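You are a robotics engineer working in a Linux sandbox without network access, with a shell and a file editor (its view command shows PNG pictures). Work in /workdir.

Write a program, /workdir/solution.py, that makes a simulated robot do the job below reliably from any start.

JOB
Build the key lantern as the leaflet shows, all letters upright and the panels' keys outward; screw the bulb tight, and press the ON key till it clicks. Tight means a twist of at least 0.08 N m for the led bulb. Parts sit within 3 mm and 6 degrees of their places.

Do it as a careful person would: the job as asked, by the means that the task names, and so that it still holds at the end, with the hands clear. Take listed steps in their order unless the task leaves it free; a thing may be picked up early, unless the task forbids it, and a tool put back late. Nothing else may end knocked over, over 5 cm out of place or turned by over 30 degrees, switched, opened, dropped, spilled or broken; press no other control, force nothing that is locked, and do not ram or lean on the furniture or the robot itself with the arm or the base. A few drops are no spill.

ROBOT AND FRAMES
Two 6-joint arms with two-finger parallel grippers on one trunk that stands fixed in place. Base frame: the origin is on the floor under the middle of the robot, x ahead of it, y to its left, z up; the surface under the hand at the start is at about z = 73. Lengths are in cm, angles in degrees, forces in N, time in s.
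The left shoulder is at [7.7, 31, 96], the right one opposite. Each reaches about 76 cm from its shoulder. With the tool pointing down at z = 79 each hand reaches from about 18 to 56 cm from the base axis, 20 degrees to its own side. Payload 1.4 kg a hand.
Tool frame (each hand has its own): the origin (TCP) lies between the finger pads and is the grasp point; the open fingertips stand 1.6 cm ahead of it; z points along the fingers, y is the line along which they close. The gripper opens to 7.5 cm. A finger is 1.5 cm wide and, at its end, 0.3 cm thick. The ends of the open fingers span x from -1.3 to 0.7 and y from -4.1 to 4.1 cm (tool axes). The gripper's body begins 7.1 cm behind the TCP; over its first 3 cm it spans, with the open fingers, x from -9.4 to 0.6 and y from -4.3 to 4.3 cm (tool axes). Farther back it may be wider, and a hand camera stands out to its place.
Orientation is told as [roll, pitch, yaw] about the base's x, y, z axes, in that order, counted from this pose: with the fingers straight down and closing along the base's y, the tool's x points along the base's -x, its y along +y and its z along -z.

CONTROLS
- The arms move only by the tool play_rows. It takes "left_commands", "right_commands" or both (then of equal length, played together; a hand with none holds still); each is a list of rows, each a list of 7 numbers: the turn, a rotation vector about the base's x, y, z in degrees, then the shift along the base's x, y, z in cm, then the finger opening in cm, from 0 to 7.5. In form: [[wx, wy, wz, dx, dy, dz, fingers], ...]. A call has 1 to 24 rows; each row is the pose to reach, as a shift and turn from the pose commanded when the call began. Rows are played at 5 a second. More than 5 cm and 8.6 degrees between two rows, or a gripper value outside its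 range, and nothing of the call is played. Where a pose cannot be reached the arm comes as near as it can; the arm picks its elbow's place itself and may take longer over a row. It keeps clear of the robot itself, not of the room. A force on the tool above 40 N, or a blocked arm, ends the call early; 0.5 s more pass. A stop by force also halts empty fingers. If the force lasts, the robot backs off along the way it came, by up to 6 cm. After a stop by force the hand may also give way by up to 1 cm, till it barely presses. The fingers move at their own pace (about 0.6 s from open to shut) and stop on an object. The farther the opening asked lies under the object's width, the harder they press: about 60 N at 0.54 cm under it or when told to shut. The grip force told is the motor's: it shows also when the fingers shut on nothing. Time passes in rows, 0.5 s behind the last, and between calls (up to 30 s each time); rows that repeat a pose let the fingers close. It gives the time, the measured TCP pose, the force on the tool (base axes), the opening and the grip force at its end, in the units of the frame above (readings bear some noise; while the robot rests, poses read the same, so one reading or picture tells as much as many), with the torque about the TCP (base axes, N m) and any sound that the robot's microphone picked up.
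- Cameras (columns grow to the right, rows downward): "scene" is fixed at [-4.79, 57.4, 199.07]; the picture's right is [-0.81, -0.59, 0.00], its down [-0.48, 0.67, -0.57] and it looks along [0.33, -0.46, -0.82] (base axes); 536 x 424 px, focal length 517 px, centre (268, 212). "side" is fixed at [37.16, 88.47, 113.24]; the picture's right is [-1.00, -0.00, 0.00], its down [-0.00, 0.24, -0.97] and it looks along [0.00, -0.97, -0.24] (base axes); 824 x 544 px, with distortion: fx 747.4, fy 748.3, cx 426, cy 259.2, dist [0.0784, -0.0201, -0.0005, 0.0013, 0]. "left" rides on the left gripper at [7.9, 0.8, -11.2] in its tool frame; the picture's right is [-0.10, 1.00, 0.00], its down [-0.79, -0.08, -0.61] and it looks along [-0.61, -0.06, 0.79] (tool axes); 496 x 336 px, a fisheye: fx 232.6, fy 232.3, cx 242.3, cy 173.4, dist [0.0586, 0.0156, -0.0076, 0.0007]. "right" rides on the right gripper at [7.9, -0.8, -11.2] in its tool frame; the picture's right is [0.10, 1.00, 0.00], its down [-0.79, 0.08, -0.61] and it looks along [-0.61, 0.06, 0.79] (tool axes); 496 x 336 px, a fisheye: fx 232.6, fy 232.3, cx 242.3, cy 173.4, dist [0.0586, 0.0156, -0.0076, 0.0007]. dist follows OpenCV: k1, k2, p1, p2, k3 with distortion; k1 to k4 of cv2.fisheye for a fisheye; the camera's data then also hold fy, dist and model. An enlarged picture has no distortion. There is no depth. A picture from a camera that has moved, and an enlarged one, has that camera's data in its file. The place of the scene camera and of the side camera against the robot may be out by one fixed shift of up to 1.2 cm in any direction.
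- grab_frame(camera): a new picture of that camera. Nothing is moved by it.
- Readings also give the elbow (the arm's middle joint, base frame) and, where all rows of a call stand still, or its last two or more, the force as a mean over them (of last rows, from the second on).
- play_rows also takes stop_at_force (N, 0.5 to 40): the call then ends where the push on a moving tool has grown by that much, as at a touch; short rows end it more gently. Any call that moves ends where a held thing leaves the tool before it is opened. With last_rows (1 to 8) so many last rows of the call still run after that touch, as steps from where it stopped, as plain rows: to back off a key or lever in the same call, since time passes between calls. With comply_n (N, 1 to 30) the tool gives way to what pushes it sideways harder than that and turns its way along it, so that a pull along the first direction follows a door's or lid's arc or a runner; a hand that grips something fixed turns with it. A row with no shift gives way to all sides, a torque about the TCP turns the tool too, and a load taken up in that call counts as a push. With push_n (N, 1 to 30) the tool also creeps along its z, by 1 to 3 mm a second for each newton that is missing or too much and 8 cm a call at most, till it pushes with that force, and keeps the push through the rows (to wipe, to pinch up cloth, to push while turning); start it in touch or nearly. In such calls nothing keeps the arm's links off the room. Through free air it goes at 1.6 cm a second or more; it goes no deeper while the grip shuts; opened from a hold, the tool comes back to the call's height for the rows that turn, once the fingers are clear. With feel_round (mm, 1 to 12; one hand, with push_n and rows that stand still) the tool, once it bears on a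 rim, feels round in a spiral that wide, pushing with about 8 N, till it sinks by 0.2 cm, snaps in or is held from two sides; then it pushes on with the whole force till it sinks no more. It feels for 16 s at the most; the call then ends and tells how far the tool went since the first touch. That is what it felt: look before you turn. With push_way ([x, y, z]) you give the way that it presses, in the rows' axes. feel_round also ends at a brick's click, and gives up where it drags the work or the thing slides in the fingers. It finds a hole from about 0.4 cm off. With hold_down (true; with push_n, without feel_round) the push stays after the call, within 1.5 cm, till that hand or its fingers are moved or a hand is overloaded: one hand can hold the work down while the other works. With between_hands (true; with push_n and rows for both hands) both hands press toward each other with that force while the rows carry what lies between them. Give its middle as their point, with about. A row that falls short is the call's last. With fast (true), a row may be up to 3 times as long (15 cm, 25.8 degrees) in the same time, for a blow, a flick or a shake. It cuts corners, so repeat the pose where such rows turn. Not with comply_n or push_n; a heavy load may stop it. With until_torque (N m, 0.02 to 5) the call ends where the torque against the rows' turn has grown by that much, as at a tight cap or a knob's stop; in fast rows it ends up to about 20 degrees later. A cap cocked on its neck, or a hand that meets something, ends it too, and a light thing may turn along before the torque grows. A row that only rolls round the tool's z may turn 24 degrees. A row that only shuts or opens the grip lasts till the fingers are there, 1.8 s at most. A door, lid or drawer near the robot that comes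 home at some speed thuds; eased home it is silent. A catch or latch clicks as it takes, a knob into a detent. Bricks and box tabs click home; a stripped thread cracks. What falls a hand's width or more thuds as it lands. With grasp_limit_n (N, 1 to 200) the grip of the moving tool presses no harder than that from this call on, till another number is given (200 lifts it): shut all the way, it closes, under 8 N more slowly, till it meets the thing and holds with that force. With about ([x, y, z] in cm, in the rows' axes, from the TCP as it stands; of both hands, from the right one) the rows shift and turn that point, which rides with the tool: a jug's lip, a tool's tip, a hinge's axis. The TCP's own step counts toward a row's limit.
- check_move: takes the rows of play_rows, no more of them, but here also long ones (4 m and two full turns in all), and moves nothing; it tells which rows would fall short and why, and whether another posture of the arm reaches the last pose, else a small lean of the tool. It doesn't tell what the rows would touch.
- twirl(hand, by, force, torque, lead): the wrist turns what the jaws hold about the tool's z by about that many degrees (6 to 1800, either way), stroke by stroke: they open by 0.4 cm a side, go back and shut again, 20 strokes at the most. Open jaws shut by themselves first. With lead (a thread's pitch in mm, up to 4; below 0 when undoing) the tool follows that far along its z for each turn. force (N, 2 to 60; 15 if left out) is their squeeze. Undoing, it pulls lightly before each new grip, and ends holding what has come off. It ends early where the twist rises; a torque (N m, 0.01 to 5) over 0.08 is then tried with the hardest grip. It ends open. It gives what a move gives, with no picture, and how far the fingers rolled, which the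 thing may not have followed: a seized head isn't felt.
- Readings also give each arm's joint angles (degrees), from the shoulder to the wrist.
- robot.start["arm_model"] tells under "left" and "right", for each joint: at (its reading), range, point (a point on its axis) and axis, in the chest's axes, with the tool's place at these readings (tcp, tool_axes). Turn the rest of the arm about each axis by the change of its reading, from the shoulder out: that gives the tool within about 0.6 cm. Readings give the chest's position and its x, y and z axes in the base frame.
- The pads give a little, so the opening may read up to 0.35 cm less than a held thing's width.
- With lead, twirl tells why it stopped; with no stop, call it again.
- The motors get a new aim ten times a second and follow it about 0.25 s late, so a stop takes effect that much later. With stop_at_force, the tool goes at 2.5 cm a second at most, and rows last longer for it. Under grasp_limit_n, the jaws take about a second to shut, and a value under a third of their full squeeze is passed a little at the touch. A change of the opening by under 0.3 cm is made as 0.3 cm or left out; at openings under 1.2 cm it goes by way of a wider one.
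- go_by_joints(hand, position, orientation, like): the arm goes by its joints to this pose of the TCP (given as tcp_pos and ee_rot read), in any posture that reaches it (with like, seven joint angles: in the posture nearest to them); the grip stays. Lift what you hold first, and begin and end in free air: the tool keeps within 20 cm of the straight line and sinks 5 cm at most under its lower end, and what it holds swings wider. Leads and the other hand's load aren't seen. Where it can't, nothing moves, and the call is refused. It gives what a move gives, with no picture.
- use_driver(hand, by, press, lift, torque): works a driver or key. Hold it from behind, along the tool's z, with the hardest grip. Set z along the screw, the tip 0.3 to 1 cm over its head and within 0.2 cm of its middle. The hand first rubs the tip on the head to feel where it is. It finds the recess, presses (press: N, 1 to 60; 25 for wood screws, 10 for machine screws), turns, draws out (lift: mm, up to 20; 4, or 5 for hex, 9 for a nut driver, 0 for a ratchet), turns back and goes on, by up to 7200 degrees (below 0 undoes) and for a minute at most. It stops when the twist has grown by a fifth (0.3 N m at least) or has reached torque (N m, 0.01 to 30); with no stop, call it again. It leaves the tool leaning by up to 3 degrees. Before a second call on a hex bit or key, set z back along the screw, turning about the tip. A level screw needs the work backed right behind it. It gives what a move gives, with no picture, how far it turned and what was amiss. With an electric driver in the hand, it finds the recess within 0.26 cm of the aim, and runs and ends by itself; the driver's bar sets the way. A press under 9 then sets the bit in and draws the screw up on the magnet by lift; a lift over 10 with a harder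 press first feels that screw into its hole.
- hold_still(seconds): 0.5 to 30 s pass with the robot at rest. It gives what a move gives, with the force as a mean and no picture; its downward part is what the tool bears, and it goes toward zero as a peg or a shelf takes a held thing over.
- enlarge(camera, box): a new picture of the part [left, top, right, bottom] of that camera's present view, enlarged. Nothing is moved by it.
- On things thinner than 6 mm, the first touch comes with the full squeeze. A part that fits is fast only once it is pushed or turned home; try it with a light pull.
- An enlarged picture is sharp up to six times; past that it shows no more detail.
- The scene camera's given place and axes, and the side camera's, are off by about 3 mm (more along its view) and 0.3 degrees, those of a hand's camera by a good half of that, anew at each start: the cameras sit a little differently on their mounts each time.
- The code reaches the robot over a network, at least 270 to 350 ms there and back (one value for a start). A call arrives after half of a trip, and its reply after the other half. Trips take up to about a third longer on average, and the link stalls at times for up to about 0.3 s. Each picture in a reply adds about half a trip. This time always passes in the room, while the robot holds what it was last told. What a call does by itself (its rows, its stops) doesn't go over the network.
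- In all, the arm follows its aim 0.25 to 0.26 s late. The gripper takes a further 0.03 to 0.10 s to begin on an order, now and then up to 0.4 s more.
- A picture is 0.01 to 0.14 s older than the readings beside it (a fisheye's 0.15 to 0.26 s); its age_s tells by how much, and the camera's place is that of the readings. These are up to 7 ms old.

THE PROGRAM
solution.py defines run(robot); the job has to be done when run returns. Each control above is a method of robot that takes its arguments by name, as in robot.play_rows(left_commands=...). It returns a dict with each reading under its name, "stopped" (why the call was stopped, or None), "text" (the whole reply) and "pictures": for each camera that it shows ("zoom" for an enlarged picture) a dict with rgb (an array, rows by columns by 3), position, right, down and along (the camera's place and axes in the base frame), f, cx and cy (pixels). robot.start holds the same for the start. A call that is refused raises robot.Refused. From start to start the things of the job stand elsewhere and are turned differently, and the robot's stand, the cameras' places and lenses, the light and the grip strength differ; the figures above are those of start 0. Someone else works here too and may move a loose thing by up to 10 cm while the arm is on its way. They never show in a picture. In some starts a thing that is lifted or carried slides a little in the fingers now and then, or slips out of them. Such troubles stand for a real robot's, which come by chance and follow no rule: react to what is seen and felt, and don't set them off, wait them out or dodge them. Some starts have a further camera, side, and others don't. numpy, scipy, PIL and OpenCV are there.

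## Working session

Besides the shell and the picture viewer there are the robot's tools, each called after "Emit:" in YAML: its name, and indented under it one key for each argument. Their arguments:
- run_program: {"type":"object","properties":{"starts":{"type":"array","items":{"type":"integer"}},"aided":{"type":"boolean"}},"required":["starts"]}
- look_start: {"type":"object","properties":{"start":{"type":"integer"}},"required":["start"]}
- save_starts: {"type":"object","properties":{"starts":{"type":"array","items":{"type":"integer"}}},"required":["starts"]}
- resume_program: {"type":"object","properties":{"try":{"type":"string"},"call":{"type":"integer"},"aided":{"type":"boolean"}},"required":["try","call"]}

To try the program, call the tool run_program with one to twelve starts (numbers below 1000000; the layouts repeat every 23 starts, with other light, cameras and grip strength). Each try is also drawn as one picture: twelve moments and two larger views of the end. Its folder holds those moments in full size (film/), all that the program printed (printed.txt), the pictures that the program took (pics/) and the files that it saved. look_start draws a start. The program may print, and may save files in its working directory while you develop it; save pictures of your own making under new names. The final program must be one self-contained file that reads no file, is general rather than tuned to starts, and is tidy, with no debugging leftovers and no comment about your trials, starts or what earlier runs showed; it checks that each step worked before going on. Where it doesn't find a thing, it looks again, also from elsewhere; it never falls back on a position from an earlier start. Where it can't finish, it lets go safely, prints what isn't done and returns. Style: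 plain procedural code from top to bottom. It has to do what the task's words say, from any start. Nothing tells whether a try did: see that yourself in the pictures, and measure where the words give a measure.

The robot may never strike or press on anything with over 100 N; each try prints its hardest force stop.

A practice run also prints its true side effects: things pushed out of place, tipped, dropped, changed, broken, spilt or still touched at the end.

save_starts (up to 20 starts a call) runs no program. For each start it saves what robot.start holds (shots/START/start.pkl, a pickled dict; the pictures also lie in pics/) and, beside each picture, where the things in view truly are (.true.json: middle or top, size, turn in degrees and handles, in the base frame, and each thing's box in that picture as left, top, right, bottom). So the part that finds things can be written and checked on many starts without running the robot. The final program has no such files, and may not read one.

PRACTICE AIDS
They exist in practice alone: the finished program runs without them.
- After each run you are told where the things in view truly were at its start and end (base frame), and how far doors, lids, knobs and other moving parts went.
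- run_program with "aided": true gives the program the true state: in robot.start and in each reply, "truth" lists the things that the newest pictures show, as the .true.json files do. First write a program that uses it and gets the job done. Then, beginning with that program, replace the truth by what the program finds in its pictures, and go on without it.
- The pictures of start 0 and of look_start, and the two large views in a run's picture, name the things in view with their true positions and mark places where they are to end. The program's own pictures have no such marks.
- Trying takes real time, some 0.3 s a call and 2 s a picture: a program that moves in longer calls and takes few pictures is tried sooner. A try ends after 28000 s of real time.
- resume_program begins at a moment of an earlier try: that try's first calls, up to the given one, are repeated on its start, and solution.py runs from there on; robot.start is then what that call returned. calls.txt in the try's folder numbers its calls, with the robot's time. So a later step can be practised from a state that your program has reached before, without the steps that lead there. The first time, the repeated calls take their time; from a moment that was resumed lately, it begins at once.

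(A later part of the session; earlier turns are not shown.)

```bash
cd /workdir; cat src/80_planning*
```

```text
# ---------------------------------------------------------------- choosing grips and places

def pinches(name, width, points, spins, tilts, depths, gaps, force, leans=(np.eye(4),), beside=()):
    """Tool poses on a thing. Its points lie at a depth along the fingers, which tilt about their closing line.

    A hand may also come leaning against such a pose, and the thing then turns into line as it is taken.
    """
    poses = products(points, turn(z=spins), turn(y=-np.asarray(tilts)), DOWN, shift(z=-np.asarray(depths)))
    costs = np.resize(8 * (np.asarray(depths) - depths[0]), len(poses))
    balls, own = hand_balls(width + 0.3), scene_of([(shift(), item) for item in (*SHAPES[name]["bounds"], *beside)])
    free = clearance(carry(poses, balls[:, :3]), balls[:, 3], own) > (-1 if name == "bulb" else 0.1)
    return SimpleNamespace(width=width, force=force, poses=poses[free], costs=costs[free], gaps=gaps, leans=np.array(leans))


FLIPS = turn(x=[0, 180])
GRIPS = {
    "plinth": pinches("plinth", 2.6, shift(z=1.55), range(0, 360, 20), (0, 10, 20), (1.1,), (0.9,), 200),
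    "keycap": pinches("keycap", 1.75, shift(z=0.7) @ np.r_[QUARTERS, turn(x=(90, -90))], (0,), range(-176, 180, 8), (1.1, 1.35),
                      (0.7, 0.4), 30, products(turn(x=(0, -10, 10, -20, 20)), turn(z=(0, -12, 12, -24, 24)))),
    "bulb": pinches("bulb", 3.5, products(turn(z=range(0, 360, 15)), turn(x=(0, -20, 20, -40, 40))), (0,), range(-90, 110, 12),
                    (0.4, 0.9), (0.9, 0.5), 25),
    "tube": pinches("tube", 5.0, products(FLIPS, shift(z=(2.6, 1))), range(0, 360, 15), range(-30, 130, 10), (0,), (1.1, 0.6), 25,
                    turn(z=(0, -12, 12, -22, 22))),
    "post": pinches("post 1", 1.8, shift(z=(9.7, 8.9)), range(0, 360, 90), range(-96, 97, 6), (0.3, 1.0), (0.8,), 50,
                    turn(x=(0, -4, 4, -8, 8))),
    "panel": pinches("panel 1", 0.41, shift((-2, -1, 0, 1, 2), 0, 9.9), (0, 180), range(-10, 66, 5), (0.6,), (0.8,), 50,
                     turn(x=(0, -3, 3, -6, 6, -9, 9)), [(x, 0, 6, 0.9, 0.9, 6.2, 0) for x in (-5, 5)]),
    "frame": pinches("frame", 2.7, products(QUARTERS, shift((-1.5, 0, 1.5), 4.95, 0.7)), (0, 180), range(-14, 50, 7), (1.15, 1.4),
                     (0.8, 0.5), 200),
    "roof": pinches("roof", 1.8, shift(z=2.05), range(0, 360, 15), range(-16, 50, 8), (0.8, 1.1), (0.8,), 50)}
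GRIPS["panel"].costs += (3 * np.abs(carry(GRIPS["panel"].poses, [(0, 0, 0.6)])[:, 0, 0])
                         + 0.015 * (tilt_of(GRIPS["panel"].poses @ DOWN) - 30) ** 2)
GRIPS["post"].costs += 20 * (GRIPS["post"].poses[:, 2, 0] > 0.55)
PRESSES = products(shift(z=0.7), QUARTERS, turn(y=range(-20, 21, 5)), DOWN, shift(z=-1.1))  # upright grips on the keycap

# How high the hand waits over a thing, and lifts it; and from how high the thing is lowered into its place.
RISES = {"plinth": (2.5, 2.5), "keycap": (2.5, 2.5), "bulb": (4, 3), "tube": (6, 8), "post": (5.3, 3.2),
         "panel": (3.8, 13.2), "frame": (2.5, 2.5), "roof": (2.5, 2.5)}

# Where the parts sit on the plinth.
SEATS = {"keycap": shift(*SWITCH, 0.5)[None], "bulb": products(shift(z=5.8), turn(z=range(0, 360, 20))),
         "tube": products(shift(z=4), turn(z=range(0, 360, 20)), FLIPS), "post": products(QUARTERS, shift(-5, -5)),
         "panel": products(QUARTERS, shift(y=-5)), "frame": products(shift(z=11.2), QUARTERS),
         "roof": products(shift(z=12.4), QUARTERS)}

# How the things can be set down on their way.
STOPS = {name: RESTS[name][0][0][None] for name in ("frame", "roof")}
STOPS.update(keycap=products(np.array(RESTS["keycap"][0])[[0, 0, 0, 1, 1, 3]], QUARTERS),
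             tube=products(np.array(RESTS["tube"][0])[[0, 0, 3]], FLIPS, HEADINGS), bulb=RESTS["bulb"][0][0] @ HEADINGS,
             post=RESTS["post 1"][0][0] @ QUARTERS, panel=shift()[None])


def efforts(hand, tools, rise, opening=None, scene=None):
    """How hard it is for an arm to have its tool at each pose and a rise above it."""
    costs = np.full(tools.shape[:-2], np.inf)
    likely = (tools[..., 2, 2] < -0.05) & (np.abs(tools[..., 2, 1]) < 0.56)
    tools = tools[likely]
    (low, margin), (high, other) = reach(hand, tools), reach(hand, shift(z=rise) @ tools)
    margin = np.minimum(margin, other)
    found = np.where(margin > 2, 50 * np.exp(-np.abs(margin) / 7) + 0.15 * tilt_of(tools @ DOWN), np.inf)
    for joints in (low, high) if scene else ():
        possible = np.isfinite(found)
        if possible.any():
            centres, radii = arm_balls(hand, joints[possible], opening)
            room = clearance(centres, radii * 1.12, scene, 1.5)
            found[possible] += np.where(room > 0.05, 25 * np.exp(-np.abs(room) / 0.4), np.inf)
    costs[likely] = found + 20 * np.abs(tools[:, 2, 1])
    return costs


def takings(name, hand, scene):
    """For each grip, the least cost of taking a thing where it is, and the tool's pose on it and opening for that."""
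    grips, rise, costs, ways = GRIPS[kind(name)], RISES[kind(name)][0], [], []
    for lean, gap in itertools.product(grips.leans, grips.gaps):
        angle = norm(turn_of(lean))
        if gap == grips.gaps[0] or angle < 25:
            opening = min(grips.width + 2 * gap + 1.3 * np.sin(np.radians(angle)), 7.5)
            effort = efforts(hand, where(name) @ grips.poses @ lean, rise, opening, scene)
            costs.append(effort + 6 * angle ** 0.6 + 30 * (grips.gaps[0] - gap))
            ways.append((lean, opening))
    leans, openings = (np.array(column)[np.argmin(costs, 0)] for column in zip(*ways))
    return np.min(costs, 0) + grips.costs, grips.poses @ leans, openings


def settings(name, hand, poses, held, rise, scene=None):
    """The costs of letting go of a thing at each pose, held by each grip."""
    grips = GRIPS[kind(name)]
    return efforts(hand, poses[:, None] @ held, rise, grips.width + 2 * grips.gaps[-1], scene)


def regrips(name, hand, goals, scene):
    """The costs of changing a panel's grip and then setting it at each goal, by the side of the hand and the new grip."""
    grips = GRIPS["panel"]
    costs = 12 + grips.costs + settings(name, hand, goals, grips.poses, RISES["panel"][1], scene)
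    return np.array([np.where(side * grips.poses[:, 1, 1] > 0, costs, np.inf) for side in (-1, 1)])


def finishings(name, hand, goals, held, scene=None):
    """The costs of bringing a thing into each goal, held by each grip."""
    costs = settings(name, hand, goals, held, RISES[kind(name)][1], scene)
    if name in PANELS:
        costs = np.minimum(costs, regrips(name, hand, goals, scene).min(-1)[1 * (held[:, 1, 1] > 0)].T)
    return costs


def on_table(points, inset):
    """Whether points lie among the places where things have stood, so that the table is sure to be there."""
    corners = [carry(where(name), skin(SHAPES[name]["bounds"][:1])) for name in SUPPORTS]
    corners += [[middle_of(name) for name in things()], world.notes.get("table", np.zeros((0, 3)))]
    outline = ConvexHull(np.concatenate(corners)[:, :2])
    world.notes["table"] = np.concatenate(corners)[outline.vertices]
    return (points[..., :2] @ outline.equations[:, :2].T + outline.equations[:, 2] < -inset).all(-1)


def free_places(name, poses, gap):
    """Sets resting poses down on what is under them, and tells which are level there and clear of all else."""
    points = carry(poses, skin(SHAPES[name]["bounds"]))
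    heights = ground(points + unit(points - points.mean(1, keepdims=True)) * 0.8, name)
    points[..., 2] += heights.max(1, keepdims=True)
    others = scene_of([(where(other), bounds) for other in things() if other != name for bounds in SHAPES[other]["bounds"][other in SUPPORTS[1:]:]])
    free = (clearance(points, 0.0, others) > gap) & (np.ptp(heights, axis=1) == 0) & on_table(points.mean(1), min(size_of(name), 5))
    return shift(z=heights.max(1)) @ poses, free


def stopovers(name, hand=None, held=None, wanted=300):
    """Poses in which a thing can be let go on its way, maybe by a hand with some grips, and those it then settles into."""
    rests, points, count = STOPS[kind(name)], skin(SHAPES[name]["bounds"]), 60000 if hand else 4000
    x, y, yaw = random.uniform((26, -55, 0), (62, 45, 360), (count, 3)).T
    if hand:
        x, y = np.resize(stopovers(name, wanted=None)[1][:, :2, 3], (count, 2)).T + random.normal(size=(2, count))
    settled = shift(x, y) @ turn(z=yaw) @ rests[random.integers(len(rests), size=count)]
    axes = QUARTERS[random.integers(4, size=count)]
    angles = random.choice((0, 1), count) * {"keycap": 25, "tube": 18}.get(name, 0) * (np.abs(settled[:, 2, 2]) > 0.9)
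    leans = axes @ turn(x=angles) @ inverse(axes)
    if hand:
        tools = shift(z=TABLE) @ settled @ leans @ held[random.integers(len(held), size=count)]
        grazing = (carry(tools, LINK_BALLS[3][:, :3])[..., 2] - LINK_BALLS[3][:, 3]).min(1) < TABLE
        some = np.argsort(efforts(hand, tools, 3) + random.uniform(0, 60, count) + 1000 * grazing)[:2000]
        settled, leans = settled[some], leans[some]
    settled, free = free_places(name, settled, 1.5)
    settled, poses = settled[free][:wanted], (settled @ leans)[free][:wanted]
    poses[:, 2, 3] += carry(settled, points)[..., 2].min(1) - carry(poses, points)[..., 2].min(1)
    return poses, settled


def detours(name, goals, scene, starts):
    """Stopovers for a thing, and for each start (a hand, grips and their costs) the costs of going to a goal by them."""
    grips, (above, rise) = GRIPS[kind(name)], RISES[kind(name)]
    found = [stopovers(name, wanted=60)] + [stopovers(name, hand, held) for hand, held, _ in starts if len(held)]
    poses, settled = map(np.concatenate, zip(*found))
    entries = [settings(name, hand, poses, held, above, scene) + costs for hand, held, costs in starts]
    easiest = np.concatenate(entries, 1).min(1, initial=np.inf) + random.uniform(0, 50, len(poses))
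    some = np.union1d(np.argsort(easiest)[:130], np.arange(len(poses))[:60])
    poses, settled, held = poses[some], settled[some], grips.poses[random.permutation(len(grips.poses))[:250]]
    take = np.array([settings(name, hand, settled, held, above, scene) for hand in HANDS])
    leave = np.array([settings(name, hand, poses, held, above, scene) for hand in HANDS])
    finish = np.array([settings(name, hand, goals, held, rise, scene).min(0) for hand in HANDS])
    single = 40 + (take + finish[:, None]).min((0, 2))
    double = 60 + (take + (leave + single[:, None]).min(1, initial=np.inf)[:, None]).min((0, 2))
    onward = np.min([single, double, 200 + np.sort(np.minimum(take, 100))[..., :25].mean((0, 2))], 0)
    return poses, settled, [entry[some] + onward[:, None] for entry in entries]


def plan_pick(name, goals, direct=True):
    """The hand, its pose on a thing and its opening that bring the thing to a goal most easily, maybe by stopovers."""
    scene, held = obstacles(None, [name]), GRIPS[kind(name)].poses
    costs, tools, openings = map(np.array, zip(*[takings(name, hand, scene) for hand in HANDS]))
    totals = np.full(costs.shape, np.inf)
    for side, hand in enumerate(HANDS * direct):
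        some = np.argsort(costs[side] + finishings(name, hand, goals, held).min(0))[:200]
        totals[side, some] = costs[side, some] + finishings(name, hand, goals, held[some], scene).min(0)
    if totals.min() > 70 and name not in ("plinth", *PANELS):
        able = [np.argsort(row + random.uniform(0, 40, len(row)))[:min(np.isfinite(row).sum(), 60)] for row in costs]
        starts = [(hand, held[able[side]], costs[side, able[side]]) for side, hand in enumerate(HANDS)]
        for side, table in enumerate(detours(name, goals, scene, starts)[2]):
            totals[side, able[side]] = np.minimum(totals[side, able[side]], table.min(0, initial=np.inf))
    if not np.isfinite(totals.min()):
        raise Trouble(f"no way to bring the {name} to its place")
    side, best = np.unravel_index(totals.argmin(), totals.shape)
    report("plan", name, None, (HANDS[side], round(totals.min()), round(costs[side, best]), round(tilt_of(where(name) @ tools[side, best] @ DOWN))))
    return SimpleNamespace(hand=HANDS[side], tool=tools[side, best], held=held[best], opening=openings[side, best])


def least_pairing(costs, allowed):
    """The pairing of parts (rows) with seats (columns) that costs least, for each table of costs."""
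    orders = np.array([order for order in itertools.permutations(range(4)) if allowed[range(4), order].all()])
    totals = np.minimum(costs, 300)[..., range(4), orders].sum(-1)
    return orders[totals.argmin(-1)], totals.min(-1)


def seats_allowed(names):
    """Any post fits any corner. Cream panels go on the switch's side and the back, and red ones on the sides."""
    return np.array([[names is POSTS or (name in world.notes["red"]) == bool(seat % 2) for seat in range(4)] for name in names])


def direct_costs(names, plinths, scene=None):
    """The cost of bringing each of some like parts to each seat in one move, by pose of the plinth."""
    seats, held = SEATS[kind(names[0])], GRIPS[kind(names[0])].poses
    seats, least = seats[::len(seats) // 5 + 1], np.inf
    for hand in HANDS:
        starts = np.array([takings(name, hand, obstacles(None, [name]))[0] for name in names])
        able = random.permutation(np.flatnonzero(starts.min(0) < 70))[:400 if len(plinths) == 1 else 40 * len(names) + 20]
        ends = finishings(names[0], hand, products(plinths, seats), held[able], scene)
        ends = ends.reshape(len(plinths), 1, len(seats), -1)
        least = np.minimum(least, (starts[:, None, able] + ends).min(-1, initial=np.inf))
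    return least


def building_costs(plinths, scene):
    """How hard the rest of the job is with the plinth at each pose."""
    total = least_pairing(direct_costs(POSTS, plinths), seats_allowed(POSTS))[1]
    total = total + least_pairing(direct_costs(PANELS, plinths, scene), seats_allowed(PANELS))[1]
    for name in ("keycap", "tube", "frame", "roof"):
        upright = GRIPS[name].poses[tilt_of(GRIPS[name].poses @ DOWN) < 42]
        upright = upright[random.permutation(len(upright))[:80]]
        ends = np.min([settings(name, hand, plinths @ SEATS[name][0], upright, RISES[name][1]).min(1) for hand in HANDS], 0)
        total = total + np.minimum(np.minimum(direct_costs([name], plinths).min((1, 2)), ends + 30), 300)
    turning = [np.sort(efforts(hand, plinths[:, None] @ SEATS["bulb"] @ DOWN, 3))[:, 4:9].mean(1) for hand in HANDS]
    pressing = [efforts(hand, plinths[:, None] @ SEATS["keycap"] @ PRESSES, 2.5).min(1) for hand in HANDS]
    return total + np.minimum(np.min(turning, 0), 300) + np.minimum(np.min(pressing, 0), 300)


def building_site():
    """Where the plinth should stand for the arms to reach every seat."""
    now, scene = where("plinth"), obstacles(None, ["plinth"])
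    loose = scene_of([(where(name), bounds) for name in things() if name not in STANDING for bounds in SHAPES[name]["bounds"]])
    starts = {hand: takings("plinth", hand, scene)[0] for hand in HANDS}
    best, spread = now, np.array([8, 9, 200])
    for count, racks in ((260, None), (50, obstacles(None, ["plinth", *LOOSE, *POSTS]))):
        x, y, yaw = random.normal(size=(20 * count, 3)).T * spread[:, None]
        poses = shift(best[0, 3] + x, best[1, 3] + y) @ turn(z=yaw_of(best) + yaw) @ RESTS["plinth"][0][0]
        poses, free = free_places("plinth", poses, 1.0)
        poses = np.r_[[now, best], poses[free & (poses[:, 2, 3] < now[2, 3] + 0.5)][:count]]
        moving = np.min([(starts[hand] + settings("plinth", hand, poses, GRIPS["plinth"].poses, 2.5)).min(1) for hand in HANDS], 0)
        crowding = 25 * np.exp(-clearance(carry(poses, skin(SHAPES["plinth"]["bounds"][:1])), 0.0, loose, 8.0) / 2)
        costs = building_costs(poses, racks) + crowding + (moving + 15) * (norm(poses - now, axis=(1, 2)) > 0)
        best, spread = poses[costs.argmin()], np.array([1.5, 1.5, 8])
    report("site", None, None, [*best[:2, 3], yaw_of(best), costs.min(), costs[0]])
    return best
```

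```bash
cd /workdir; cat src/90_skills*
```

```text
# ---------------------------------------------------------------- taking and putting

# For each part: the height over its seat at which it first meets something, the height under which it is
# surely guided, and the force that pushes it home.
FITS = {"keycap": (0.5, 0.25, 2), "bulb": (0.5, 0.25, 2), "tube": (0.8, 0.4, 5), "post": (2.0, 1.55, 6),
        "panel": (12.35, 10.8, 3), "frame": (1.15, 0.6, 6), "roof": (0.7, 0.35, 3)}
THREAD, PITCH = 0.9, 0.3  # how far the bulb screws down, and how far in one turn


def glance(hand, name):
    """Measures a thing that stands still, and those round it, from where the hand is. Returns the quality."""
    view = photograph(hand, middle_of(name), size_of(name) + 3)
    review(view, name)
    quality = refit(view, name, 0.4, 0.05)
    if name == "keycap":
        read_letters(view)
    return quality


def gripping(hand, name):
    width = GRIPS[kind(name)].width
    return max(width - 0.5, 0.2) < world.arms[hand].width < width + 0.3


def check_hold(hand, name):
    """Measures how a thing sits in the fingers, where it may slide. Tells whether it and the plinth were made out."""
    if not gripping(hand, name):
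        raise Trouble(f"the {name} is not in the fingers")
    view = photograph(hand, (middle_of(name) + where(name)[:3, 3]) / 2, size_of(name) + 5)
    quality = refit(view, name, (0.2, 0.8, 0.3), (0.08, 0.01, 0.08), where(hand))
    return "plinth" in review(view) and quality > 0.45


def foot_of(name):
    """Points round the lowest part of a thing."""
    points = carry(where(name), skin(np.array(SHAPES[name]["bounds"]) + (0, 0, 0, 0.1, 0.1, 0.1, 0)))
    return points[points[:, 2] < points[:, 2].min() + 1.5]


def foot_doubt(name):
    """How unsure the place of a thing's foot over the plinth is, and the level direction in which it is surest."""
    moves = (adjoint(shift(*-foot_of(name).mean(0))) @ (sensitivity(name) - sensitivity("plinth")))[3:5]
    doubts, ways = np.linalg.eigh(moves @ world.covariance @ moves.T)
    return np.sqrt(doubts[1]), np.r_[ways[:, 0], 0]


def second_look(hand, name):
    """Measures from the side, with the other hand's camera, how a thing that hangs over the plinth sits in the fingers."""
    other, found = OTHER[hand], True
    angle, length = (8, 0.1) if name == "bulb" else ((1, 5, 2), (0.4, 0.05, 0.4))
    loosen(name, angle, length, where(hand))
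    check_hold(hand, name)
    for look in range(3):
        doubt, way = foot_doubt(name)
        report("doubt", name, None, [doubt, *way[:2]])
        if look and doubt < 0.1 or not found:
            break
        target = (middle_of(name) + foot_of(name).mean(0)) / 2
        try:
            go_and_view(other, target, 19 + size_of(name), np.outer((1, -1), way) + (0, 0, 0.7), foot_of(name))
        except Trouble:
            break
        view = photograph(other, target, 7 + size_of(name))
        found, before = "plinth" in review(view), snapshot()
        swings = where(hand) @ shift(z=0.5) @ turn(y=range(-45, 46, 15)) @ shift(z=-0.5) @ world.poses[name]
        quality, evidence = match(view, [name])
        near = snapshot() if quality > 0.5 else before
        restore(before)
        result = recognise(view, name, swings, angle, length, hand)
        report("swings", name, view, [quality, evidence, *result])
        if result[0] < 0.55 or result[1] < 1.1 * evidence + 1.5:
            restore(near)
        report("second", name, view, [*(world.poses[name] @ inverse(before[0][name]))[:3, 3], *turn_of(world.poses[name] @ inverse(before[0][name]))])
    park(other)
    if not found:
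        raise Trouble("the plinth is not as it was")


def tool_for(name, pose):
    """The tool's pose that has a held thing at a pose."""
    return pose @ inverse(world.poses[name])


def go_to(hand, tool, opening=None):
    joints, margin = reach(hand, tool)
    if margin < 0:
        raise Trouble(f"the {hand} arm cannot reach")
    park(OTHER[hand])
    travel(hand, joints, opening)


def close_on(name, plan, force):
    """Closes the fingers on a thing, which turns into line with them."""
    hand = plan.hand
    fingers(hand, 0, force)
    off = inverse(where(name) @ plan.held) @ where(hand)
    report("closed", name, None, [world.arms[hand].width, *off[:3, 3], *turn_of(off)])
    if not gripping(hand, name):
        fingers(hand, plan.opening)
        lift(hand, RISES[kind(name)][0])
        raise Trouble(f"the fingers missed the {name}")
    world.notes["origin"] = world.parents[name], world.poses[name]
    held = plan.held @ shift(off[0, 3], 0, off[2, 3]) @ turn(y=turn_of(off)[1])
    assume(name, hand, inverse(held), (0.7, 2, 1.5), (0.15, 0.05, 0.15), where(hand))


def grip(name, plan, force):
    """Comes down over a thing as planned and grips it."""
    hand, above = plan.hand, RISES[kind(name)][0]
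    go_to(hand, shift(z=above) @ where(name) @ plan.tool, plan.opening)
    look_round(hand, name)
    for height in (0.6 * above, 0):
        before, shown = where(name), in_sight(hand, carry(where(name), skin(SHAPES[name]["bounds"])), skip=[name]).mean() > 0.4
        if glance(hand, name) < 0.5 and shown or name != "bulb" and norm(turn_of(inverse(before) @ where(name))[:2 + (name != "tube")]) > 8:
            raise Trouble(f"the {name} is not as it was")
        settle(hand, shift(z=height) @ where(name) @ plan.tool)
    close_on(name, plan, force)


def take(name, plan):
    """Grips a thing as planned and lifts it, out of its seat if it is in one."""
    above, rise = RISES[kind(name)]
    if world.parents[name] == "plinth":
        above = max(above, rise - misfit(name, SEATS[kind(name)][0])[2, 3])
    grip(name, plan, GRIPS[kind(name)].force)
    lift(plan.hand, above)
    check_hold(plan.hand, name)


def let_go(hand, name, parent, pose, angle, length):
    """Opens the fingers and lifts the hand off a thing, which settles into about a pose on a parent."""
    grips = GRIPS[kind(name)]
    fingers(hand, grips.width + 2 * grips.gaps[-1])
    assume(name, parent, pose, angle, length)
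    lift(hand, RISES[kind(name)][0])


def lower(hand, name, pose):
    """Brings a held thing down until it stands at a pose."""
    go_to(hand, tool_for(name, shift(z=RISES[kind(name)][0]) @ pose))
    look_round(hand, name)
    check_hold(hand, name)
    settle(hand, tool_for(name, shift(z=0.7) @ pose))
    straight(hand, tool_for(name, shift(z=-0.15) @ pose), 0.3)


def put_down(hand, name, pose, settled, parent=None):
    """Sets a held thing down and looks how it has come to rest."""
    lower(hand, name, where(parent) @ pose)
    let_go(hand, name, parent, settled, (0.1, 0.1, 2) if name == "plinth" else 4, (0.3, 0.3, 0.05))
    examine(name)


def regrip(hand, name, held):
    """Stands a panel on the table, lets the loosened fingers turn to another grip while they steady it, and lifts it."""
    poses, turning = stopovers(name, hand, held[None])[0], between(inverse(world.poses[name]), held, np.linspace(0, 1, 4))
    costs = settings(name, hand, poses, turning, RISES["panel"][0], obstacles(None, [name])).sum(1)
    if not np.isfinite(costs).any():
        raise Trouble(f"no place to change the grip on the {name}")
    pose = poses[costs.argmin()]
    report("regrip", name, None, [*pose[:3, 3], yaw_of(pose), costs.min(), *tilt_of(turning[[0, -1]] @ DOWN)])
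    lower(hand, name, pose)
    fingers(hand, 1.3)
    assume(name, None, shift(*where(name)[:2, 3], pose[2, 3]) @ turn(z=yaw_of(where(name))), 1, 0.2)
    straight(hand, where(name) @ held)
    close_on(name, SimpleNamespace(hand=hand, held=held, opening=2), GRIPS["panel"].force)
    lift(hand, RISES["panel"][0])
    check_hold(hand, name)


def misfit(name, seat):
    """A thing's pose against a seat, in the plinth's axes about the seat."""
    centre = shift(*seat[:3, 3])
    return inverse(where("plinth") @ centre) @ where(name) @ inverse(seat) @ centre


def offsets(name, seat):
    """How far the lowest points of a thing lie from their places in a seat, in the plinth's axes."""
    points = skin(SHAPES[name]["bounds"])
    points = points[carry(seat, points)[:, 2] < carry(seat, points)[:, 2].min() + 0.1]
    return carry(inverse(where("plinth")) @ where(name), points) - carry(seat, points)


def seat_of(name, seats):
    """The seat that a thing sits in, if any."""
    for seat in seats if known(name) and world.parents[name] == "plinth" else ():
        off, angles = offsets(name, seat), turn_of(misfit(name, seat))
        if name in ("bulb", "tube"):
            off, angles = misfit(name, seat)[None, :3, 3], tilt_of(misfit(name, seat))
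            off[:, 2] -= np.clip(off[:, 2], -THREAD * (name == "bulb"), 0)
        if norm(off.mean(0)[:2]) < 0.45 and np.abs(off[:, 2]).max() < 0.33 and norm(angles) < 5 + 10 * (name == "bulb"):
            return seat
    return None


def note(tag, name, seat):
    m = offsets(name, seat)
    report(tag, name, None, [*m.mean(0)[:2], m[:, 2].max(), *turn_of(misfit(name, seat))])


def bear(hand, name, seat, heights, down, aside=(0, 0)):
    """Leads a held thing through heights over its seat, while it pushes down and aside. Returns the height it has."""
    poses = where("plinth") @ shift(z=heights) @ seat
    path, margin = reach(hand, tool_for(name, poses))
    if margin.min() < 0:
        raise Trouble(f"the {hand} arm cannot reach")
    forces = np.c_[np.broadcast_to(aside, (len(path), 2)), -np.broadcast_to(down, len(path))] @ where("plinth")[:3, :3].T
    pushes = [give(hand, path[-1], force, poses[-1][:3, 3]) for force in forces]
    play(hand, aims_for(hand, path) + bearing(hand, path[-1]) + pushes)
    if not gripping(hand, name):
        raise Trouble(f"the {name} is not in the fingers")
    return offsets(name, seat)[:, 2].max()


def enter(hand, name, seat, stray):
    """Brings a held thing from above into the mouth of its seat, aiming a little astray. Tells whether it got in."""
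    first, guided, _ = FITS[kind(name)]
    aim = shift(*random.normal(size=2) * stray) @ seat
    for height in (0.8, 0.5):
        if not check_hold(hand, name) and not stray:
            return False
        settle(hand, tool_for(name, where("plinth") @ shift(z=first + height) @ aim), 0.12)
    note("hover", name, seat)
    heights = np.r_[np.linspace(first + 0.35, guided - 0.2, 5 + int(4 * (first - guided))), np.full(3, guided - 0.2)]
    height = bear(hand, name, aim, heights, np.r_[np.zeros(len(heights) - 4), 0.3, 0.7, 1, 1])
    note("landed", name, seat)
    for tries in range(3):
        renew_slack(hand, np.full(6, 6))
        check_hold(hand, name)
        off = offsets(name, seat)
        note("seen", name, seat)
        if height < guided - 0.2 or off[:, 2].max() < guided:
            return norm(off[:, :2], axis=1).max() < 0.8
        if tries == 2 or height > guided + 1.1 or name == "bulb":
            return False
        nudges = np.outer((0.4, 0.7, 1, 1.3, 1.6, 1.8, 1, 0, 0), -unit(off.mean(0)[:2]))
        height = bear(hand, name, seat, np.full(len(nudges), guided - 0.2), 1.0, nudges)
        note("nudged", name, seat)


def sink(hand, name, seat):
    """Pushes a held thing down its seat, rocking it where it sticks. Tells whether it got home."""
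    force, height, sticking = FITS[kind(name)][2], offsets(name, seat)[:, 2].max(), 0
    while sticking < 3:
        goal, turns = max(height - 2.8, 0), np.linspace(0, 4 * np.pi, 17)
        if sticking:
            height = bear(hand, name, seat, np.full(17, goal), force, 1.2 * np.sin(turns / 4)[:, None] * np.c_[np.cos(turns), np.sin(turns)])
        else:
            heights = np.r_[np.linspace(height, goal, 2 + int(1.5 * height - 1.5 * goal)), np.full(4 * (goal == 0), goal)]
            height = bear(hand, name, seat, heights, np.where(heights > 0, 0.7, force))
        note("sunk", name, seat)
        if goal == 0 and height < 0.3:
            relax(hand)
            return height > -0.55
        sticking = sticking + 1 if height > goal + 1 or goal == 0 else 0
    return False


def insert(hand, name, seat):
    """Lowers a held thing into a seat, pushes it home and lets go."""
    top = shift(z=RISES[kind(name)][1]) @ seat
    go_to(hand, tool_for(name, where("plinth") @ top))
    for attempt in range(6):
        if attempt % 2 or attempt == 0 and name in PANELS or name == "bulb":
            second_look(hand, name)
        try:
            if enter(hand, name, seat, 0.03 * attempt) and sink(hand, name, seat):
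                return let_go(hand, name, "plinth", seat, 0.7, 0.08)
        finally:
            if name in children(hand) and gripping(hand, name):
                lift(hand, max(RISES[kind(name)][1] - offsets(name, seat)[:, 2].min(), 0))
    raise Trouble(f"the {name} does not go into its place")


def deliver(hand, name, seats, direct):
    """Takes a held thing into the easiest of some seats, or to a stopover on the way there."""
    held, goals, scene = inverse(world.poses[name])[None], where("plinth") @ seats, obstacles(None, [name])
    costs = finishings(name, hand, goals, held, scene)[:, 0] + (0 if direct else np.inf)
    report("onward", name, None, costs.min().round())
    for _ in range((costs.min() > 60 and name not in PANELS) * (1 + 3 * np.isinf(costs.min()))):
        poses, settled, (totals,) = detours(name, goals, scene, [(hand, held, 0)])
        if totals.min(initial=np.inf) < costs.min():
            report("stopover", name, None, [*poses[totals.argmin(), :3, 3], totals.min()])
            return put_down(hand, name, poses[totals.argmin()], settled[totals.argmin()])
    if not np.isfinite(costs.min()):
        raise Trouble(f"the {hand} hand finds no place for the {name}")
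    if name in PANELS:
        changes = regrips(name, hand, goals, scene)[int(held[0, 1, 1] > 0), costs.argmin()]
        if np.isclose(changes.min(), costs.min()):
            regrip(hand, name, GRIPS["panel"].poses[changes.argmin()])
    insert(hand, name, seats[costs.argmin()])


def move(name, seats, direct=True):
    """Moves a thing once: into a seat, or to a stopover on the way there. Returns the hand that did it."""
    if world.parents[name] not in HANDS:
        take(name, plan_pick(name, where("plinth") @ seats, direct))
    hand = world.parents[name]
    deliver(hand, name, seats, direct)
    return hand


def put_back(hand, name):
    """Sets a held thing down where it was taken."""
    parent, pose = world.notes["origin"]
    put_down(hand, name, pose, pose, parent)


# ---------------------------------------------------------------- the snap and the screw

def press_key():
    """Grips the ON key from above where the arm is stiffest, and presses it harder and harder until it clicks."""
    tools, scene, options = where("keycap") @ PRESSES, obstacles(None, ["keycap"]), []
    for hand in HANDS:
        for held, joints, cost in zip(PRESSES, reach(hand, tools)[0], efforts(hand, tools, 2.5, 3.15, scene)):
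            sag = give(hand, joints, np.array([0, 0, 1]), middle_of("keycap"))
            options.append(SimpleNamespace(cost=cost + 5 * sag ** 2 @ STIFFNESS, hand=hand, tool=held, held=held, opening=3.15))
    plan = min(options, key=lambda option: option.cost)
    report("press", None, None, (plan.hand, round(plan.cost), round(tilt_of(plan.tool @ DOWN))))
    grip("keycap", plan, 200)
    world.notes["heard"] = ""
    turns, seat = np.linspace(0, 4 * np.pi, 13), inverse(where("plinth")) @ where("keycap")
    for force in (12, 18, 23, 27, 0, 15, 22, 28):
        bear(plan.hand, "keycap", seat, np.zeros(13), np.r_[np.linspace(max(force - 6, 0), force, 4), np.full(9, force)],
             1.5 * np.sin(turns / 4)[:, None] * np.c_[np.cos(turns), np.sin(turns)])
        clicked = "snap" in world.notes["heard"] or "click" in world.notes["heard"]
        report("pressed", None, None, (force, clicked, world.notes["reply"][plan.hand + "_force"], world.notes["reply"]["stopped"]))
        if clicked:
            break
    relax(plan.hand)
    let_go(plan.hand, "keycap", "plinth", seat @ shift(z=-0.05), 0.7, 0.1)
    glance(plan.hand, "keycap")
    note("pressed", "keycap", SEATS["keycap"][0])
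    if not clicked:
        raise Trouble("the ON key has not clicked")


def turning_tools(height, angles):
    """Upright grips on the bulb, turned clockwise by some angles and down its thread."""
    return where("plinth") @ SEATS["bulb"][0] @ shift(z=height - PITCH * (angles - angles[0]) / 360) @ turn(z=-angles) @ DOWN @ shift(z=-0.3)


def longest_stroke():
    """The hand that can turn the bulb farthest in one go, and the angles of that stroke."""
    angles, scene, strokes = np.arange(0, 720, 8), obstacles(None, ["bulb"]), []
    for hand in HANDS:
        tools = np.concatenate([turning_tools(-THREAD, angles[[index]]) for index in range(len(angles))])
        easy = efforts(hand, tools, 4, 5.2, scene) < 25
        strokes += [(hand, angles[first:first + np.argmin(np.r_[easy[first:first + 24], False])]) for first in range(45)]
    hand, angles = max(strokes, key=lambda stroke: len(stroke[1]))
    if len(angles) < 6:
        raise Trouble("no hand can turn the bulb")
    return hand, angles


def twist(hand, height, angles):
    """Turns the gripped bulb. Returns the torque at the end, or infinity where a torque stopped the turn."""
    path = reach(hand, turning_tools(height, angles))[0]
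    aims = aims_for(hand, np.r_[path[1:], path[-1:], path[-1:]]) + give(hand, path[-1], np.array([0, 0, -2]), where(hand)[:3, 3])
    return np.inf if play(hand, aims, until_torque=0.25) else world.notes["reply"][f"{hand}_torque"][2]


def screw_bulb():
    """Screws the bulb down stroke by stroke, until it is low and resists a further turn."""
    hand, angles = longest_stroke()
    go_to(hand, turning_tools(3.5, angles)[0], 5.2)
    heights = []
    for _ in range(2500 // (angles[-1] - angles[0])):
        loosen("plinth", (0, 0, 1), (0.1, 0.1, 0))
        loosen("bulb", 0.2, (0.03, 0.03, 0.15))
        if glance(hand, "bulb") < 0.5 or seat_of("bulb", SEATS["bulb"]) is None:
            raise Trouble("the bulb is not in its socket")
        heights.append(misfit("bulb", SEATS["bulb"][0])[2, 3])
        if len(heights) * (angles[-1] - angles[0]) > 900 and heights[-1] > -0.15:
            break
        settle(hand, turning_tools(heights[-1], angles)[0])
        fingers(hand, 0, 16)
        if not gripping(hand, "bulb"):
            break
        torque = twist(hand, heights[-1], angles[:-1])
        got = np.interp(yaw_of(turning_tools(0, angles)[0] @ inverse(where(hand))) % 360, (0, 300, 360), (0, 300, 0)) + angles[0]
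        further = twist(hand, heights[-1] - PITCH * (got - angles[0]) / 360, got + np.array([0, 4, 8, 10])) if torque > 0.12 else 0
        report("stroke", "bulb", None, [heights[-1], got - angles[0], torque, further])
        fingers(hand, 5.2)
        back = angles[angles <= got][::-1]
        drive(hand, reach(hand, shift(z=0.3) @ np.concatenate([turning_tools(heights[-1], back[[index]]) for index in range(len(back))]))[0])
        if further > 0.17 and heights[-1] - PITCH * (got - angles[0]) / 360 < 0.3 - THREAD:
            lift(hand, 4)
            return
    fingers(hand, 5.2)
    lift(hand, 4)
    raise Trouble("the bulb is not tight")
```

```bash
cd /workdir; cat src/95_job*; cat dev/main.py; cat dev/lib.py; cat dev/sub.py; cat drops.txt; cat resume.txt
```

```text
# ---------------------------------------------------------------- the job

FASTENINGS = {"keycap": press_key, "bulb": screw_bulb}


def clear_off(name):
    """Sets aside the loose things that lean on a thing."""
    scene = scene_of([(where(name), bounds) for bounds in SHAPES[name]["bounds"]])
    for other in LOOSE:
        if other != name and known(other) and world.parents[other] is None and 3 < tilt_of(where(other)) % 90 < 87:
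            points = carry(where(other), skin(SHAPES[other]["bounds"]))
            points = points[points[:, 2] > ground(points, name) + 0.5]
            if other != "bulb" and clearance(points, 0.0, scene) < 0.3:
                report("leans", other, None, name)
                move(other, SEATS[other], direct=False)


def recover(name, afresh):
    """After a mishap: looks for what a hand has lost, maybe puts a loose thing back, and looks anew at the step's things."""
    for hand in HANDS:
        for held in children(hand):
            if not gripping(hand, held):
                assume(held, *world.notes["origin"], 2, 0.2)
                examine(held)
            elif held in LOOSE and afresh:
                put_back(hand, held)
    for thing in dict.fromkeys([*world.notes["moved"][-1:], "plinth", name]):
        if world.parents.get(thing) not in HANDS:
            examine(thing)


def persist(step, name, *arguments):
    """Tries a step until it has worked, and recovers from each mishap."""
    patience, mishaps = 10, 0
    while True:
        try:
            if mishaps:
                patience -= 3
                recover(name, mishaps % 2 == 0)
                patience += 2
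            return step(name, *arguments)
        except Trouble:
            report("TROUBLE", name, None, str(sys.exc_info()[1]))
            if patience < 3:
                raise
            mishaps += 1


def at_site():
    off = inverse(world.notes.get("site", shift())) @ where("plinth")
    return norm(off[:3, 3]) < 1.5 and abs(yaw_of(off)) < 8


def place_plinth(name):
    """Moves the plinth to where the arms reach all its seats, unless it stands so already."""
    for _ in range(3):
        if world.parents[name] not in HANDS:
            if not at_site():
                world.notes["site"] = building_site()
            if at_site():
                return
            clear_off(name)
            take(name, plan_pick(name, world.notes["site"][None]))
        site = world.notes["site"]
        if free_places(name, shift(z=-TABLE) @ site[None], 0.3)[1][0]:
            put_down(world.parents[name], name, site, site)
        else:
            put_back(world.parents[name], name)


def install(name, seats):
    """Brings a part into one of some seats by as many moves as it takes, and fastens it."""
    for _ in range(6):
        seat = seat_of(name, seats)
        if seat is not None:
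            assume(name, "plinth", seat if name not in FASTENINGS else world.poses[name], 0.4, 0.05)
            FASTENINGS.get(name, lambda: None)()
            world.placed[name] = seat
            report("DONE", name)
            return
        if world.parents[name] not in HANDS:
            clear_off(name)
        hand = move(name, seats)
        if world.parents[name] == "plinth" and (glance(hand, name) < 0.5 or seat_of(name, seats) is None):
            examine(name)
        note("left", name, min(seats, key=lambda seat: np.abs(offsets(name, seat)).max()))
    raise Trouble(f"the {name} does not stay in its place")


def survey(_):
    """Finds all things, and looks closely how each lies."""
    find([*STANDING, *LOOSE])
    for name in ("plinth", *LOOSE):
        examine(name)
    read_posts()
    read_panels()


def build():
    fill_racks()
    persist(survey, "plinth")
    report("SURVEYED")
    assemble()


def assemble():
    for names in (["keycap"], ["bulb"], ["tube"], POSTS, PANELS, ["frame"], ["roof"]):
        if "bulb" not in world.placed:
            persist(place_plinth, "plinth")
            report("DONE", "plinth")
        seats = SEATS[kind(names[0])]
        if len(names) > 1:
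            allowed = seats_allowed(names)
            for row, name in enumerate(names):
                allowed[row] &= [name not in world.placed or np.allclose(seat, world.placed[name]) for seat in seats]
            order = least_pairing(direct_costs(names, where("plinth")[None])[0], allowed)[0]
        for row, name in enumerate(names):
            if name not in world.placed:
                persist(install, name, seats[[order[row]]] if len(names) > 1 else seats)


def run(robot):
    wake_up(robot)
    try:
        build()
    except Trouble as trouble:
        missing = [name for name in (*LOOSE, *POSTS, *PANELS) if name not in world.placed]
        print(f"Stopped: {trouble}. Not done: {', '.join(missing)}.")
    for hand in HANDS:
        try:
            for name in children(hand):
                if gripping(hand, name):
                    put_back(hand, name)
            park(hand)
        except Trouble as trouble:
            print(f"The {hand} hand is not clear: {trouble}.")
import sys,os; sys.path.insert(0,'/workdir/dev')
import lib
from lib import *
import traceback
def hooks():
    """drops.txt: 'start height name' lets that thing fall once, as a slip would"""
    s=os.getcwd().split('start')[1].split('_')[0]
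    todo={' '.join(l.split()[2:]):float(l.split()[1]) for l in open('/workdir/drops.txt') if l.split()[:1]==[s]}
    old=lib.lift
    def lift2(hand,height):
        n=(children(hand) or [None])[0]
        if n in todo:
            h=todo.pop(n); old(hand,h); w=world.arms[hand].width
            play(hand,[world.arms[hand].aim]*4,w+1.0); play(hand,[world.arms[hand].aim]*4,0)
            raise Trouble('INJECTED drop')
        old(hand,height)
    lib.lift=lift2
def run(robot):
    hooks()
    resumed=begin(robot); t=time.process_time()
    try:
        if not resumed: build()
        else:
            if not os.path.exists('/workdir/site'): world.notes.setdefault('site',where('plinth'))
            assemble()
    except Trouble as e: print(e)
    except Exception: print(traceback.format_exc()[-400:])
    try:
        for h in HANDS: park(h)
    except Exception: print('no park')
    print('cpu',round(time.process_time()-t),'placed',len(world.placed))
"""Loads the program's parts into this module, with drawing helpers for development."""
import glob as _glob, os, sys, time, pickle, json
from PIL import Image
for _f in sorted(_glob.glob(os.environ.get('SRC','/workdir/src')+'/*.py')): exec(compile(open(_f).read(),_f,'exec'),globals())
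np.set_printoptions(precision=2,suppress=True,linewidth=220)
def overlay(view,names=None,k=1.5):
    im=cv2.resize(view['rgb'],None,fx=k,fy=k,interpolation=cv2.INTER_CUBIC)
    for n in names or things():
        P,D,_=edge_samples(view,n)
        if not len(P): continue
        at,no,_=imaged(view,in_camera(view,n),P,D); off,sure=nearest_edges(view,at,no,3)
        for u,nn,o,s in zip(at,no,off,sure):
            t=nn[::-1]*(1,-1)*1.5
            cv2.line(im,tuple(int(v) for v in ((u-t)*k-.5)*16),tuple(int(v) for v in ((u+t)*k-.5)*16),(0,255,0) if s>.4 and abs(o)<1.5 else (0,80,255),1,cv2.LINE_AA,4)
    return im
def sheet(ims,cols=3,path='/workdir/m.png',labels=None):
    h=max(m.shape[0] for m in ims); w=max(m.shape[1] for m in ims); W=np.zeros((h*((len(ims)+cols-1)//cols),w*min(cols,len(ims)),3),np.uint8)
    for i,m in enumerate(ims):
        W[i//cols*h:i//cols*h+m.shape[0],i%cols*w:i%cols*w+m.shape[1]]=m
        if labels: cv2.putText(W,str(labels[i]),(i%cols*w+3,i//cols*h+14),0,.5,(0,255,255),1,cv2.LINE_AA)
    Image.fromarray(W).save(path)
def remake(v):
    return {**v,'image':cv2.GaussianBlur(8*np.sqrt(v['rgb'].astype(np.float32)+4),(0,0),1.0),'maps':{}}
def slim(v): return {k:x for k,x in v.items() if k not in('image','maps','colours')}
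def state():
    import copy
    arms={h:{k:(v if k!='lens' else {**v,'rgb':np.broadcast_to(np.uint8(0),v['rgb'].shape[:2]+(0,))}) for k,v in vars(a).items()} for h,a in world.arms.items()}
    return copy.deepcopy((snapshot(),arms,world.placed,{k:v for k,v in world.notes.items() if k!='reply'}))
def set_state(s):
    import copy
    s=copy.deepcopy(s)
    if np.shape(s[0][2]['left'])==(3,6):
        k=np.r_[0:18,21:39,42:SIZE]; C=np.zeros((SIZE,SIZE)); C[np.ix_(k,k)]=s[0][3]; s=((s[0][0],s[0][1],{h:np.r_[e.ravel(),0,0,0] for h,e in s[0][2].items()},C),*s[1:])
    restore(s[0]); world.arms={h:SimpleNamespace(**a) for h,a in s[1].items()}; world.placed=s[2]; world.notes=s[3]
TRUE={'plinth':'plinth','post board':'post board','panel board':'panel board','keycap':'keycap','bulb':'bulb','tube':'tube','frame':'frame','roof':'roof'}
def layout_truth(s):
    th=[]
    for s2 in (s%23,s%23+23):
        for f in _glob.glob(f'/workdir/shots/{s2}/pics/*.true.json'):
            for t in json.load(open(f))['things']:
                if not any(u['name']==t['name'] and norm(np.subtract(u['centre'],t['centre']))<2 for u in th): th.append(t)
    return th
MID={'plinth':(0,-1.6,-.5),'post board':(0,0,.6),'panel board':(0,0,1.0),'keycap':(0,0,.68),'frame':(0,0,.6),'roof':(0,0,.85),'tube':(0,0,0),'bulb':(0,0,-1.1),'post':(0,0,5.15),'panel':(0,-.5,5.5)}
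def mid(n): return carry(where(n),[MID.get(n) or MID[n.split()[0]]])[0]
def true_pose(n,t): return shift(*t['centre'])@turn(z=t['yaw'])@shift(*-np.array(MID.get(n) or MID[n.split()[0]]))
LOG=[]
def report(tag,name=None,view=None,info=None):
    """development log: every call of report() is stripped from the final program"""
    r=world.notes.get('reply',{}); LOG.append((f'{tag} {name}',slim(view) if view else None,state(),info,r.get('t'),r.get('truth')))
    with open('log.txt','a') as f: print('%3d c%s t=%.0f'%(len(LOG)-1,world.notes.get('calls'),r.get('t',0)),tag,name or '',np.array(info) if isinstance(info,list) and info and isinstance(info[0],float) else info if info is not None else '',file=f)
    with open('log.stream','ab') as f: pickle.dump(LOG[-1],f)
    LOG[-1]=None
def read_log(run):
    out=[]
    with open(f'/workdir/runs/{run}/log.stream','rb') as f:
        while True:
            try: out.append(pickle.load(f))
            except Exception: return out
class Counted:
    """the robot, counting calls as calls.txt does"""
    def __init__(s,r,n=0): s.__dict__.update(r=r,n=n,start=r.start,Refused=r.Refused)
    def __getattr__(s,k):
        def f(**a):
            s.n+=1; world.notes['calls']=s.n; r=getattr(s.r,k)(**a)
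            with open('texts.txt','a') as o: print(s.n,k,{x:y for x,y in a.items() if 'commands' not in x},[len(y) for x,y in a.items() if 'commands' in x],' | '.join(l for l in r.get('text','').split('\n') if not any(w in l for w in('joint angles','elbow','chest','truth')))[:900],file=o)
            return r
        return f
def begin(robot):
    """wakes up, or takes the state of an earlier run (resume.txt: 'run logindex') when resumed"""
    if robot.start['t']<0.5: wake_up(Counted(robot)); return False
    for line in open('/workdir/resume.txt'):
        run,i=line.split()
        if run.split('start')[1]==os.getcwd().split('start')[1].split('_')[0]: break
    e=read_log(run)[int(i)]; set_state(e[2]); world.notes.setdefault("heard",""); world.notes.setdefault("moved",[]); world.notes["red"]=PANELS[1:3]; world.robot=Counted(robot,world.notes['calls']); world.notes['reply']=robot.start
    return True
def sub(f,a,b,n=1):
    import glob
    f=glob.glob('/workdir/src/'+f+'*')[0] if f[0].isdigit() else f
    s=open(f).read(); assert a in s,(f,a); open(f,'w').write(s.replace(a,b) if n==0 else s.replace(a,b,n))
def put(f,name,text):
    """replaces a top-level function (text '' deletes it)"""
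    import glob,re
    f=glob.glob('/workdir/src/'+f+'*')[0]; s=open(f).read(); i=s.index('def '+name+'('); m=re.search(r'\n\n\n(?=\S)',s[i:]); j=i+m.end() if m else len(s)
    open(f,'w').write((s[:i]+(text.strip('\n')+'\n\n\n' if text else '')+s[j:]).rstrip('\n')+'\n')
230 4 post 2
232 4 post 4
234 4 panel 2
237 4 frame
242 4 roof
244 4 post 1
246 4 panel 3
248 4 post 3
029_start5 50
029_start2 79
029_start1 65
```

```bash
cd /workdir; cat dev/k1.py; echo ------; cat dev/k2.py; echo -----; cat dev/r9.py; echo ----; cat dev/sum.py; ls runs | sed 's/_start.*//' | uniq -c | tail -12; df -h /workdir | tail -1
```

```text
from lib import *
import lib,glob
lib.report=lambda *a:None
def states(pre='03[5-9]'):
    f='/tmp/kstates.pkl'
    C=pickle.load(open(f,'rb')) if os.path.exists(f) else {}
    for r in sorted(glob.glob('/workdir/runs/%s*'%pre)):
        r=os.path.basename(r)
        if r not in C:
            L=read_log(r); e=[x for x in L if x[0] in('plan keycap','TROUBLE keycap')]
            T=[t for x in L[:45] if x[5] for t in x[5] if 'keycap' in t['name']]
            C[r]=(e[0][2],T[-1] if T else None) if e else None
    pickle.dump(C,open(f,'wb'))
    return sorted([(int(r.split('start')[1])%23,r,*c) for r,c in C.items() if c],key=lambda x:x[:2])
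if __name__=='__main__':
  for l,r,s,t in states():
    set_state(s)
    if not known('keycap') or world.parents['keycap']: continue
    sc=obstacles(None,['keycap']); o=[]
    for h in HANDS:
        c,T,op=takings('keycap',h,sc); b=c.argmin()
        if np.isfinite(c[b]): o.append('%s n=%d cost %.0f lean %.0f open %.2f tilt %.0f'%(h,np.isfinite(c).sum(),c[b],norm(turn_of(inverse(GRIPS['keycap'].poses[b])@T[b])),op[b],tilt_of(where('keycap')@T[b]@DOWN)))
    print('L%d'%l,r[4:],mid('keycap').round(1),'err',(mid('keycap')-t['centre']).round(1) if t else '','tilt %.0f'%tilt_of(where('keycap')),*o)
------
from k1 import *
G=GRIPS['keycap']
for l,r,s,t in states():
    if l not in (3,4,7,13,14,17,19) or r[-3:] in('244',): continue
    set_state(s); h='right'; n='keycap'; W=where(n)
    hard=scene_of(ROOM+[(where(o),b) for o in things() if o!=n and o not in POSTS for b in SHAPES[o]['bounds']]); soft=scene_of([(where(o),b) for o in POSTS for b in SHAPES[o]['bounds']])
    out=[]
    for yaws,rolls in (((0,),(0,-10,10)),((0,-7,7,-14,14),(0,-7,7,-14,14,-21,21)),((0,-7,7,-14,14),(-28,28)),((-21,21,-28,28),(0,-7,7,-14,14,-21,21))):
        T=W@products(G.poses,turn(x=rolls),turn(z=yaws)); T=T[(T[:,2,2]<-.05)&(np.abs(T[:,2,1])<.6)]
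        q,m=reach(h,T); T,q,m=T[m>2],q[m>2],m[m>2]
        c,rad=arm_balls(h,q,2.8); a=clearance(c,rad,hard); T,q,m,c=T[a>.05],q[a>.05],m[a>.05],c[a>.05]
        if not len(T): out.append('none'); continue
        b=clearance(c,rad,soft); res=[b.max()]
        for U in (shift(z=2.5)@T,T@shift(z=-2.5)):
            q2,m2=reach(h,U); c2,_=arm_balls(h,q2,2.8); res.append(np.where(m2>1,np.minimum(b,np.minimum(clearance(c2,rad,soft),clearance(c2,rad,hard))),-9).max())
        out.append(str(np.round(res,1)))
    print('L%d'%l,r[-3:],*out)
-----
from lib import *
import lib
lib.report=lambda *a:print('   ',a[0],a[1],a[3]) if len(a)>3 else 0
for a in sys.argv[1:]:
    r,i,n=a.split(':'); L=read_log(r); set_state(L[int(i)][2]); t=time.process_time()
    if n in('keycap',): lay_down(n); print(where(n)[:3,3])
    for k in range(3):
        try: plan_pick(n,where('plinth')@SEATS[kind(n)])
        except Trouble as e: print(a,e)
    print(a,round(time.process_time()-t))
----
"""sum.py RUNPREFIX: one block for each start"""
import sys,glob,re
for d in sorted(glob.glob(f'/workdir/runs/{sys.argv[1]}_start*'),key=lambda d:int(d.split('start')[1])):
    L=open(d+'/log.txt').read().splitlines(); s=int(d.split('start')[1])
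    c=lambda w:sum(f' {w} ' in l for l in L)
    print(s,f'L{s%23}',*L[-1].split()[:3],'done',c('DONE'),'plans',c('plan'),'hover',c('hover'),'nudged',c('nudged'),'2nd',c('second'),'regrip',c('regrip'),'|',open(d+'/printed.txt').read().strip().splitlines()[-1][:80] if open(d+'/printed.txt').read().strip() else '')
    T=[l for l in L if 'TROUBLE' in l]
    for l in T[:int(sys.argv[2]) if len(sys.argv)>2 else 4]: print('     ',l.replace('TROUBLE ','')[:110])
      1 027
      1 028
      4 029
      1 030
      1 031
     10 032
      4 033
      2 034
      8 035
      8 036
     12 037
     12 038
/dev/vda        252G   17G   65G  20% /
```

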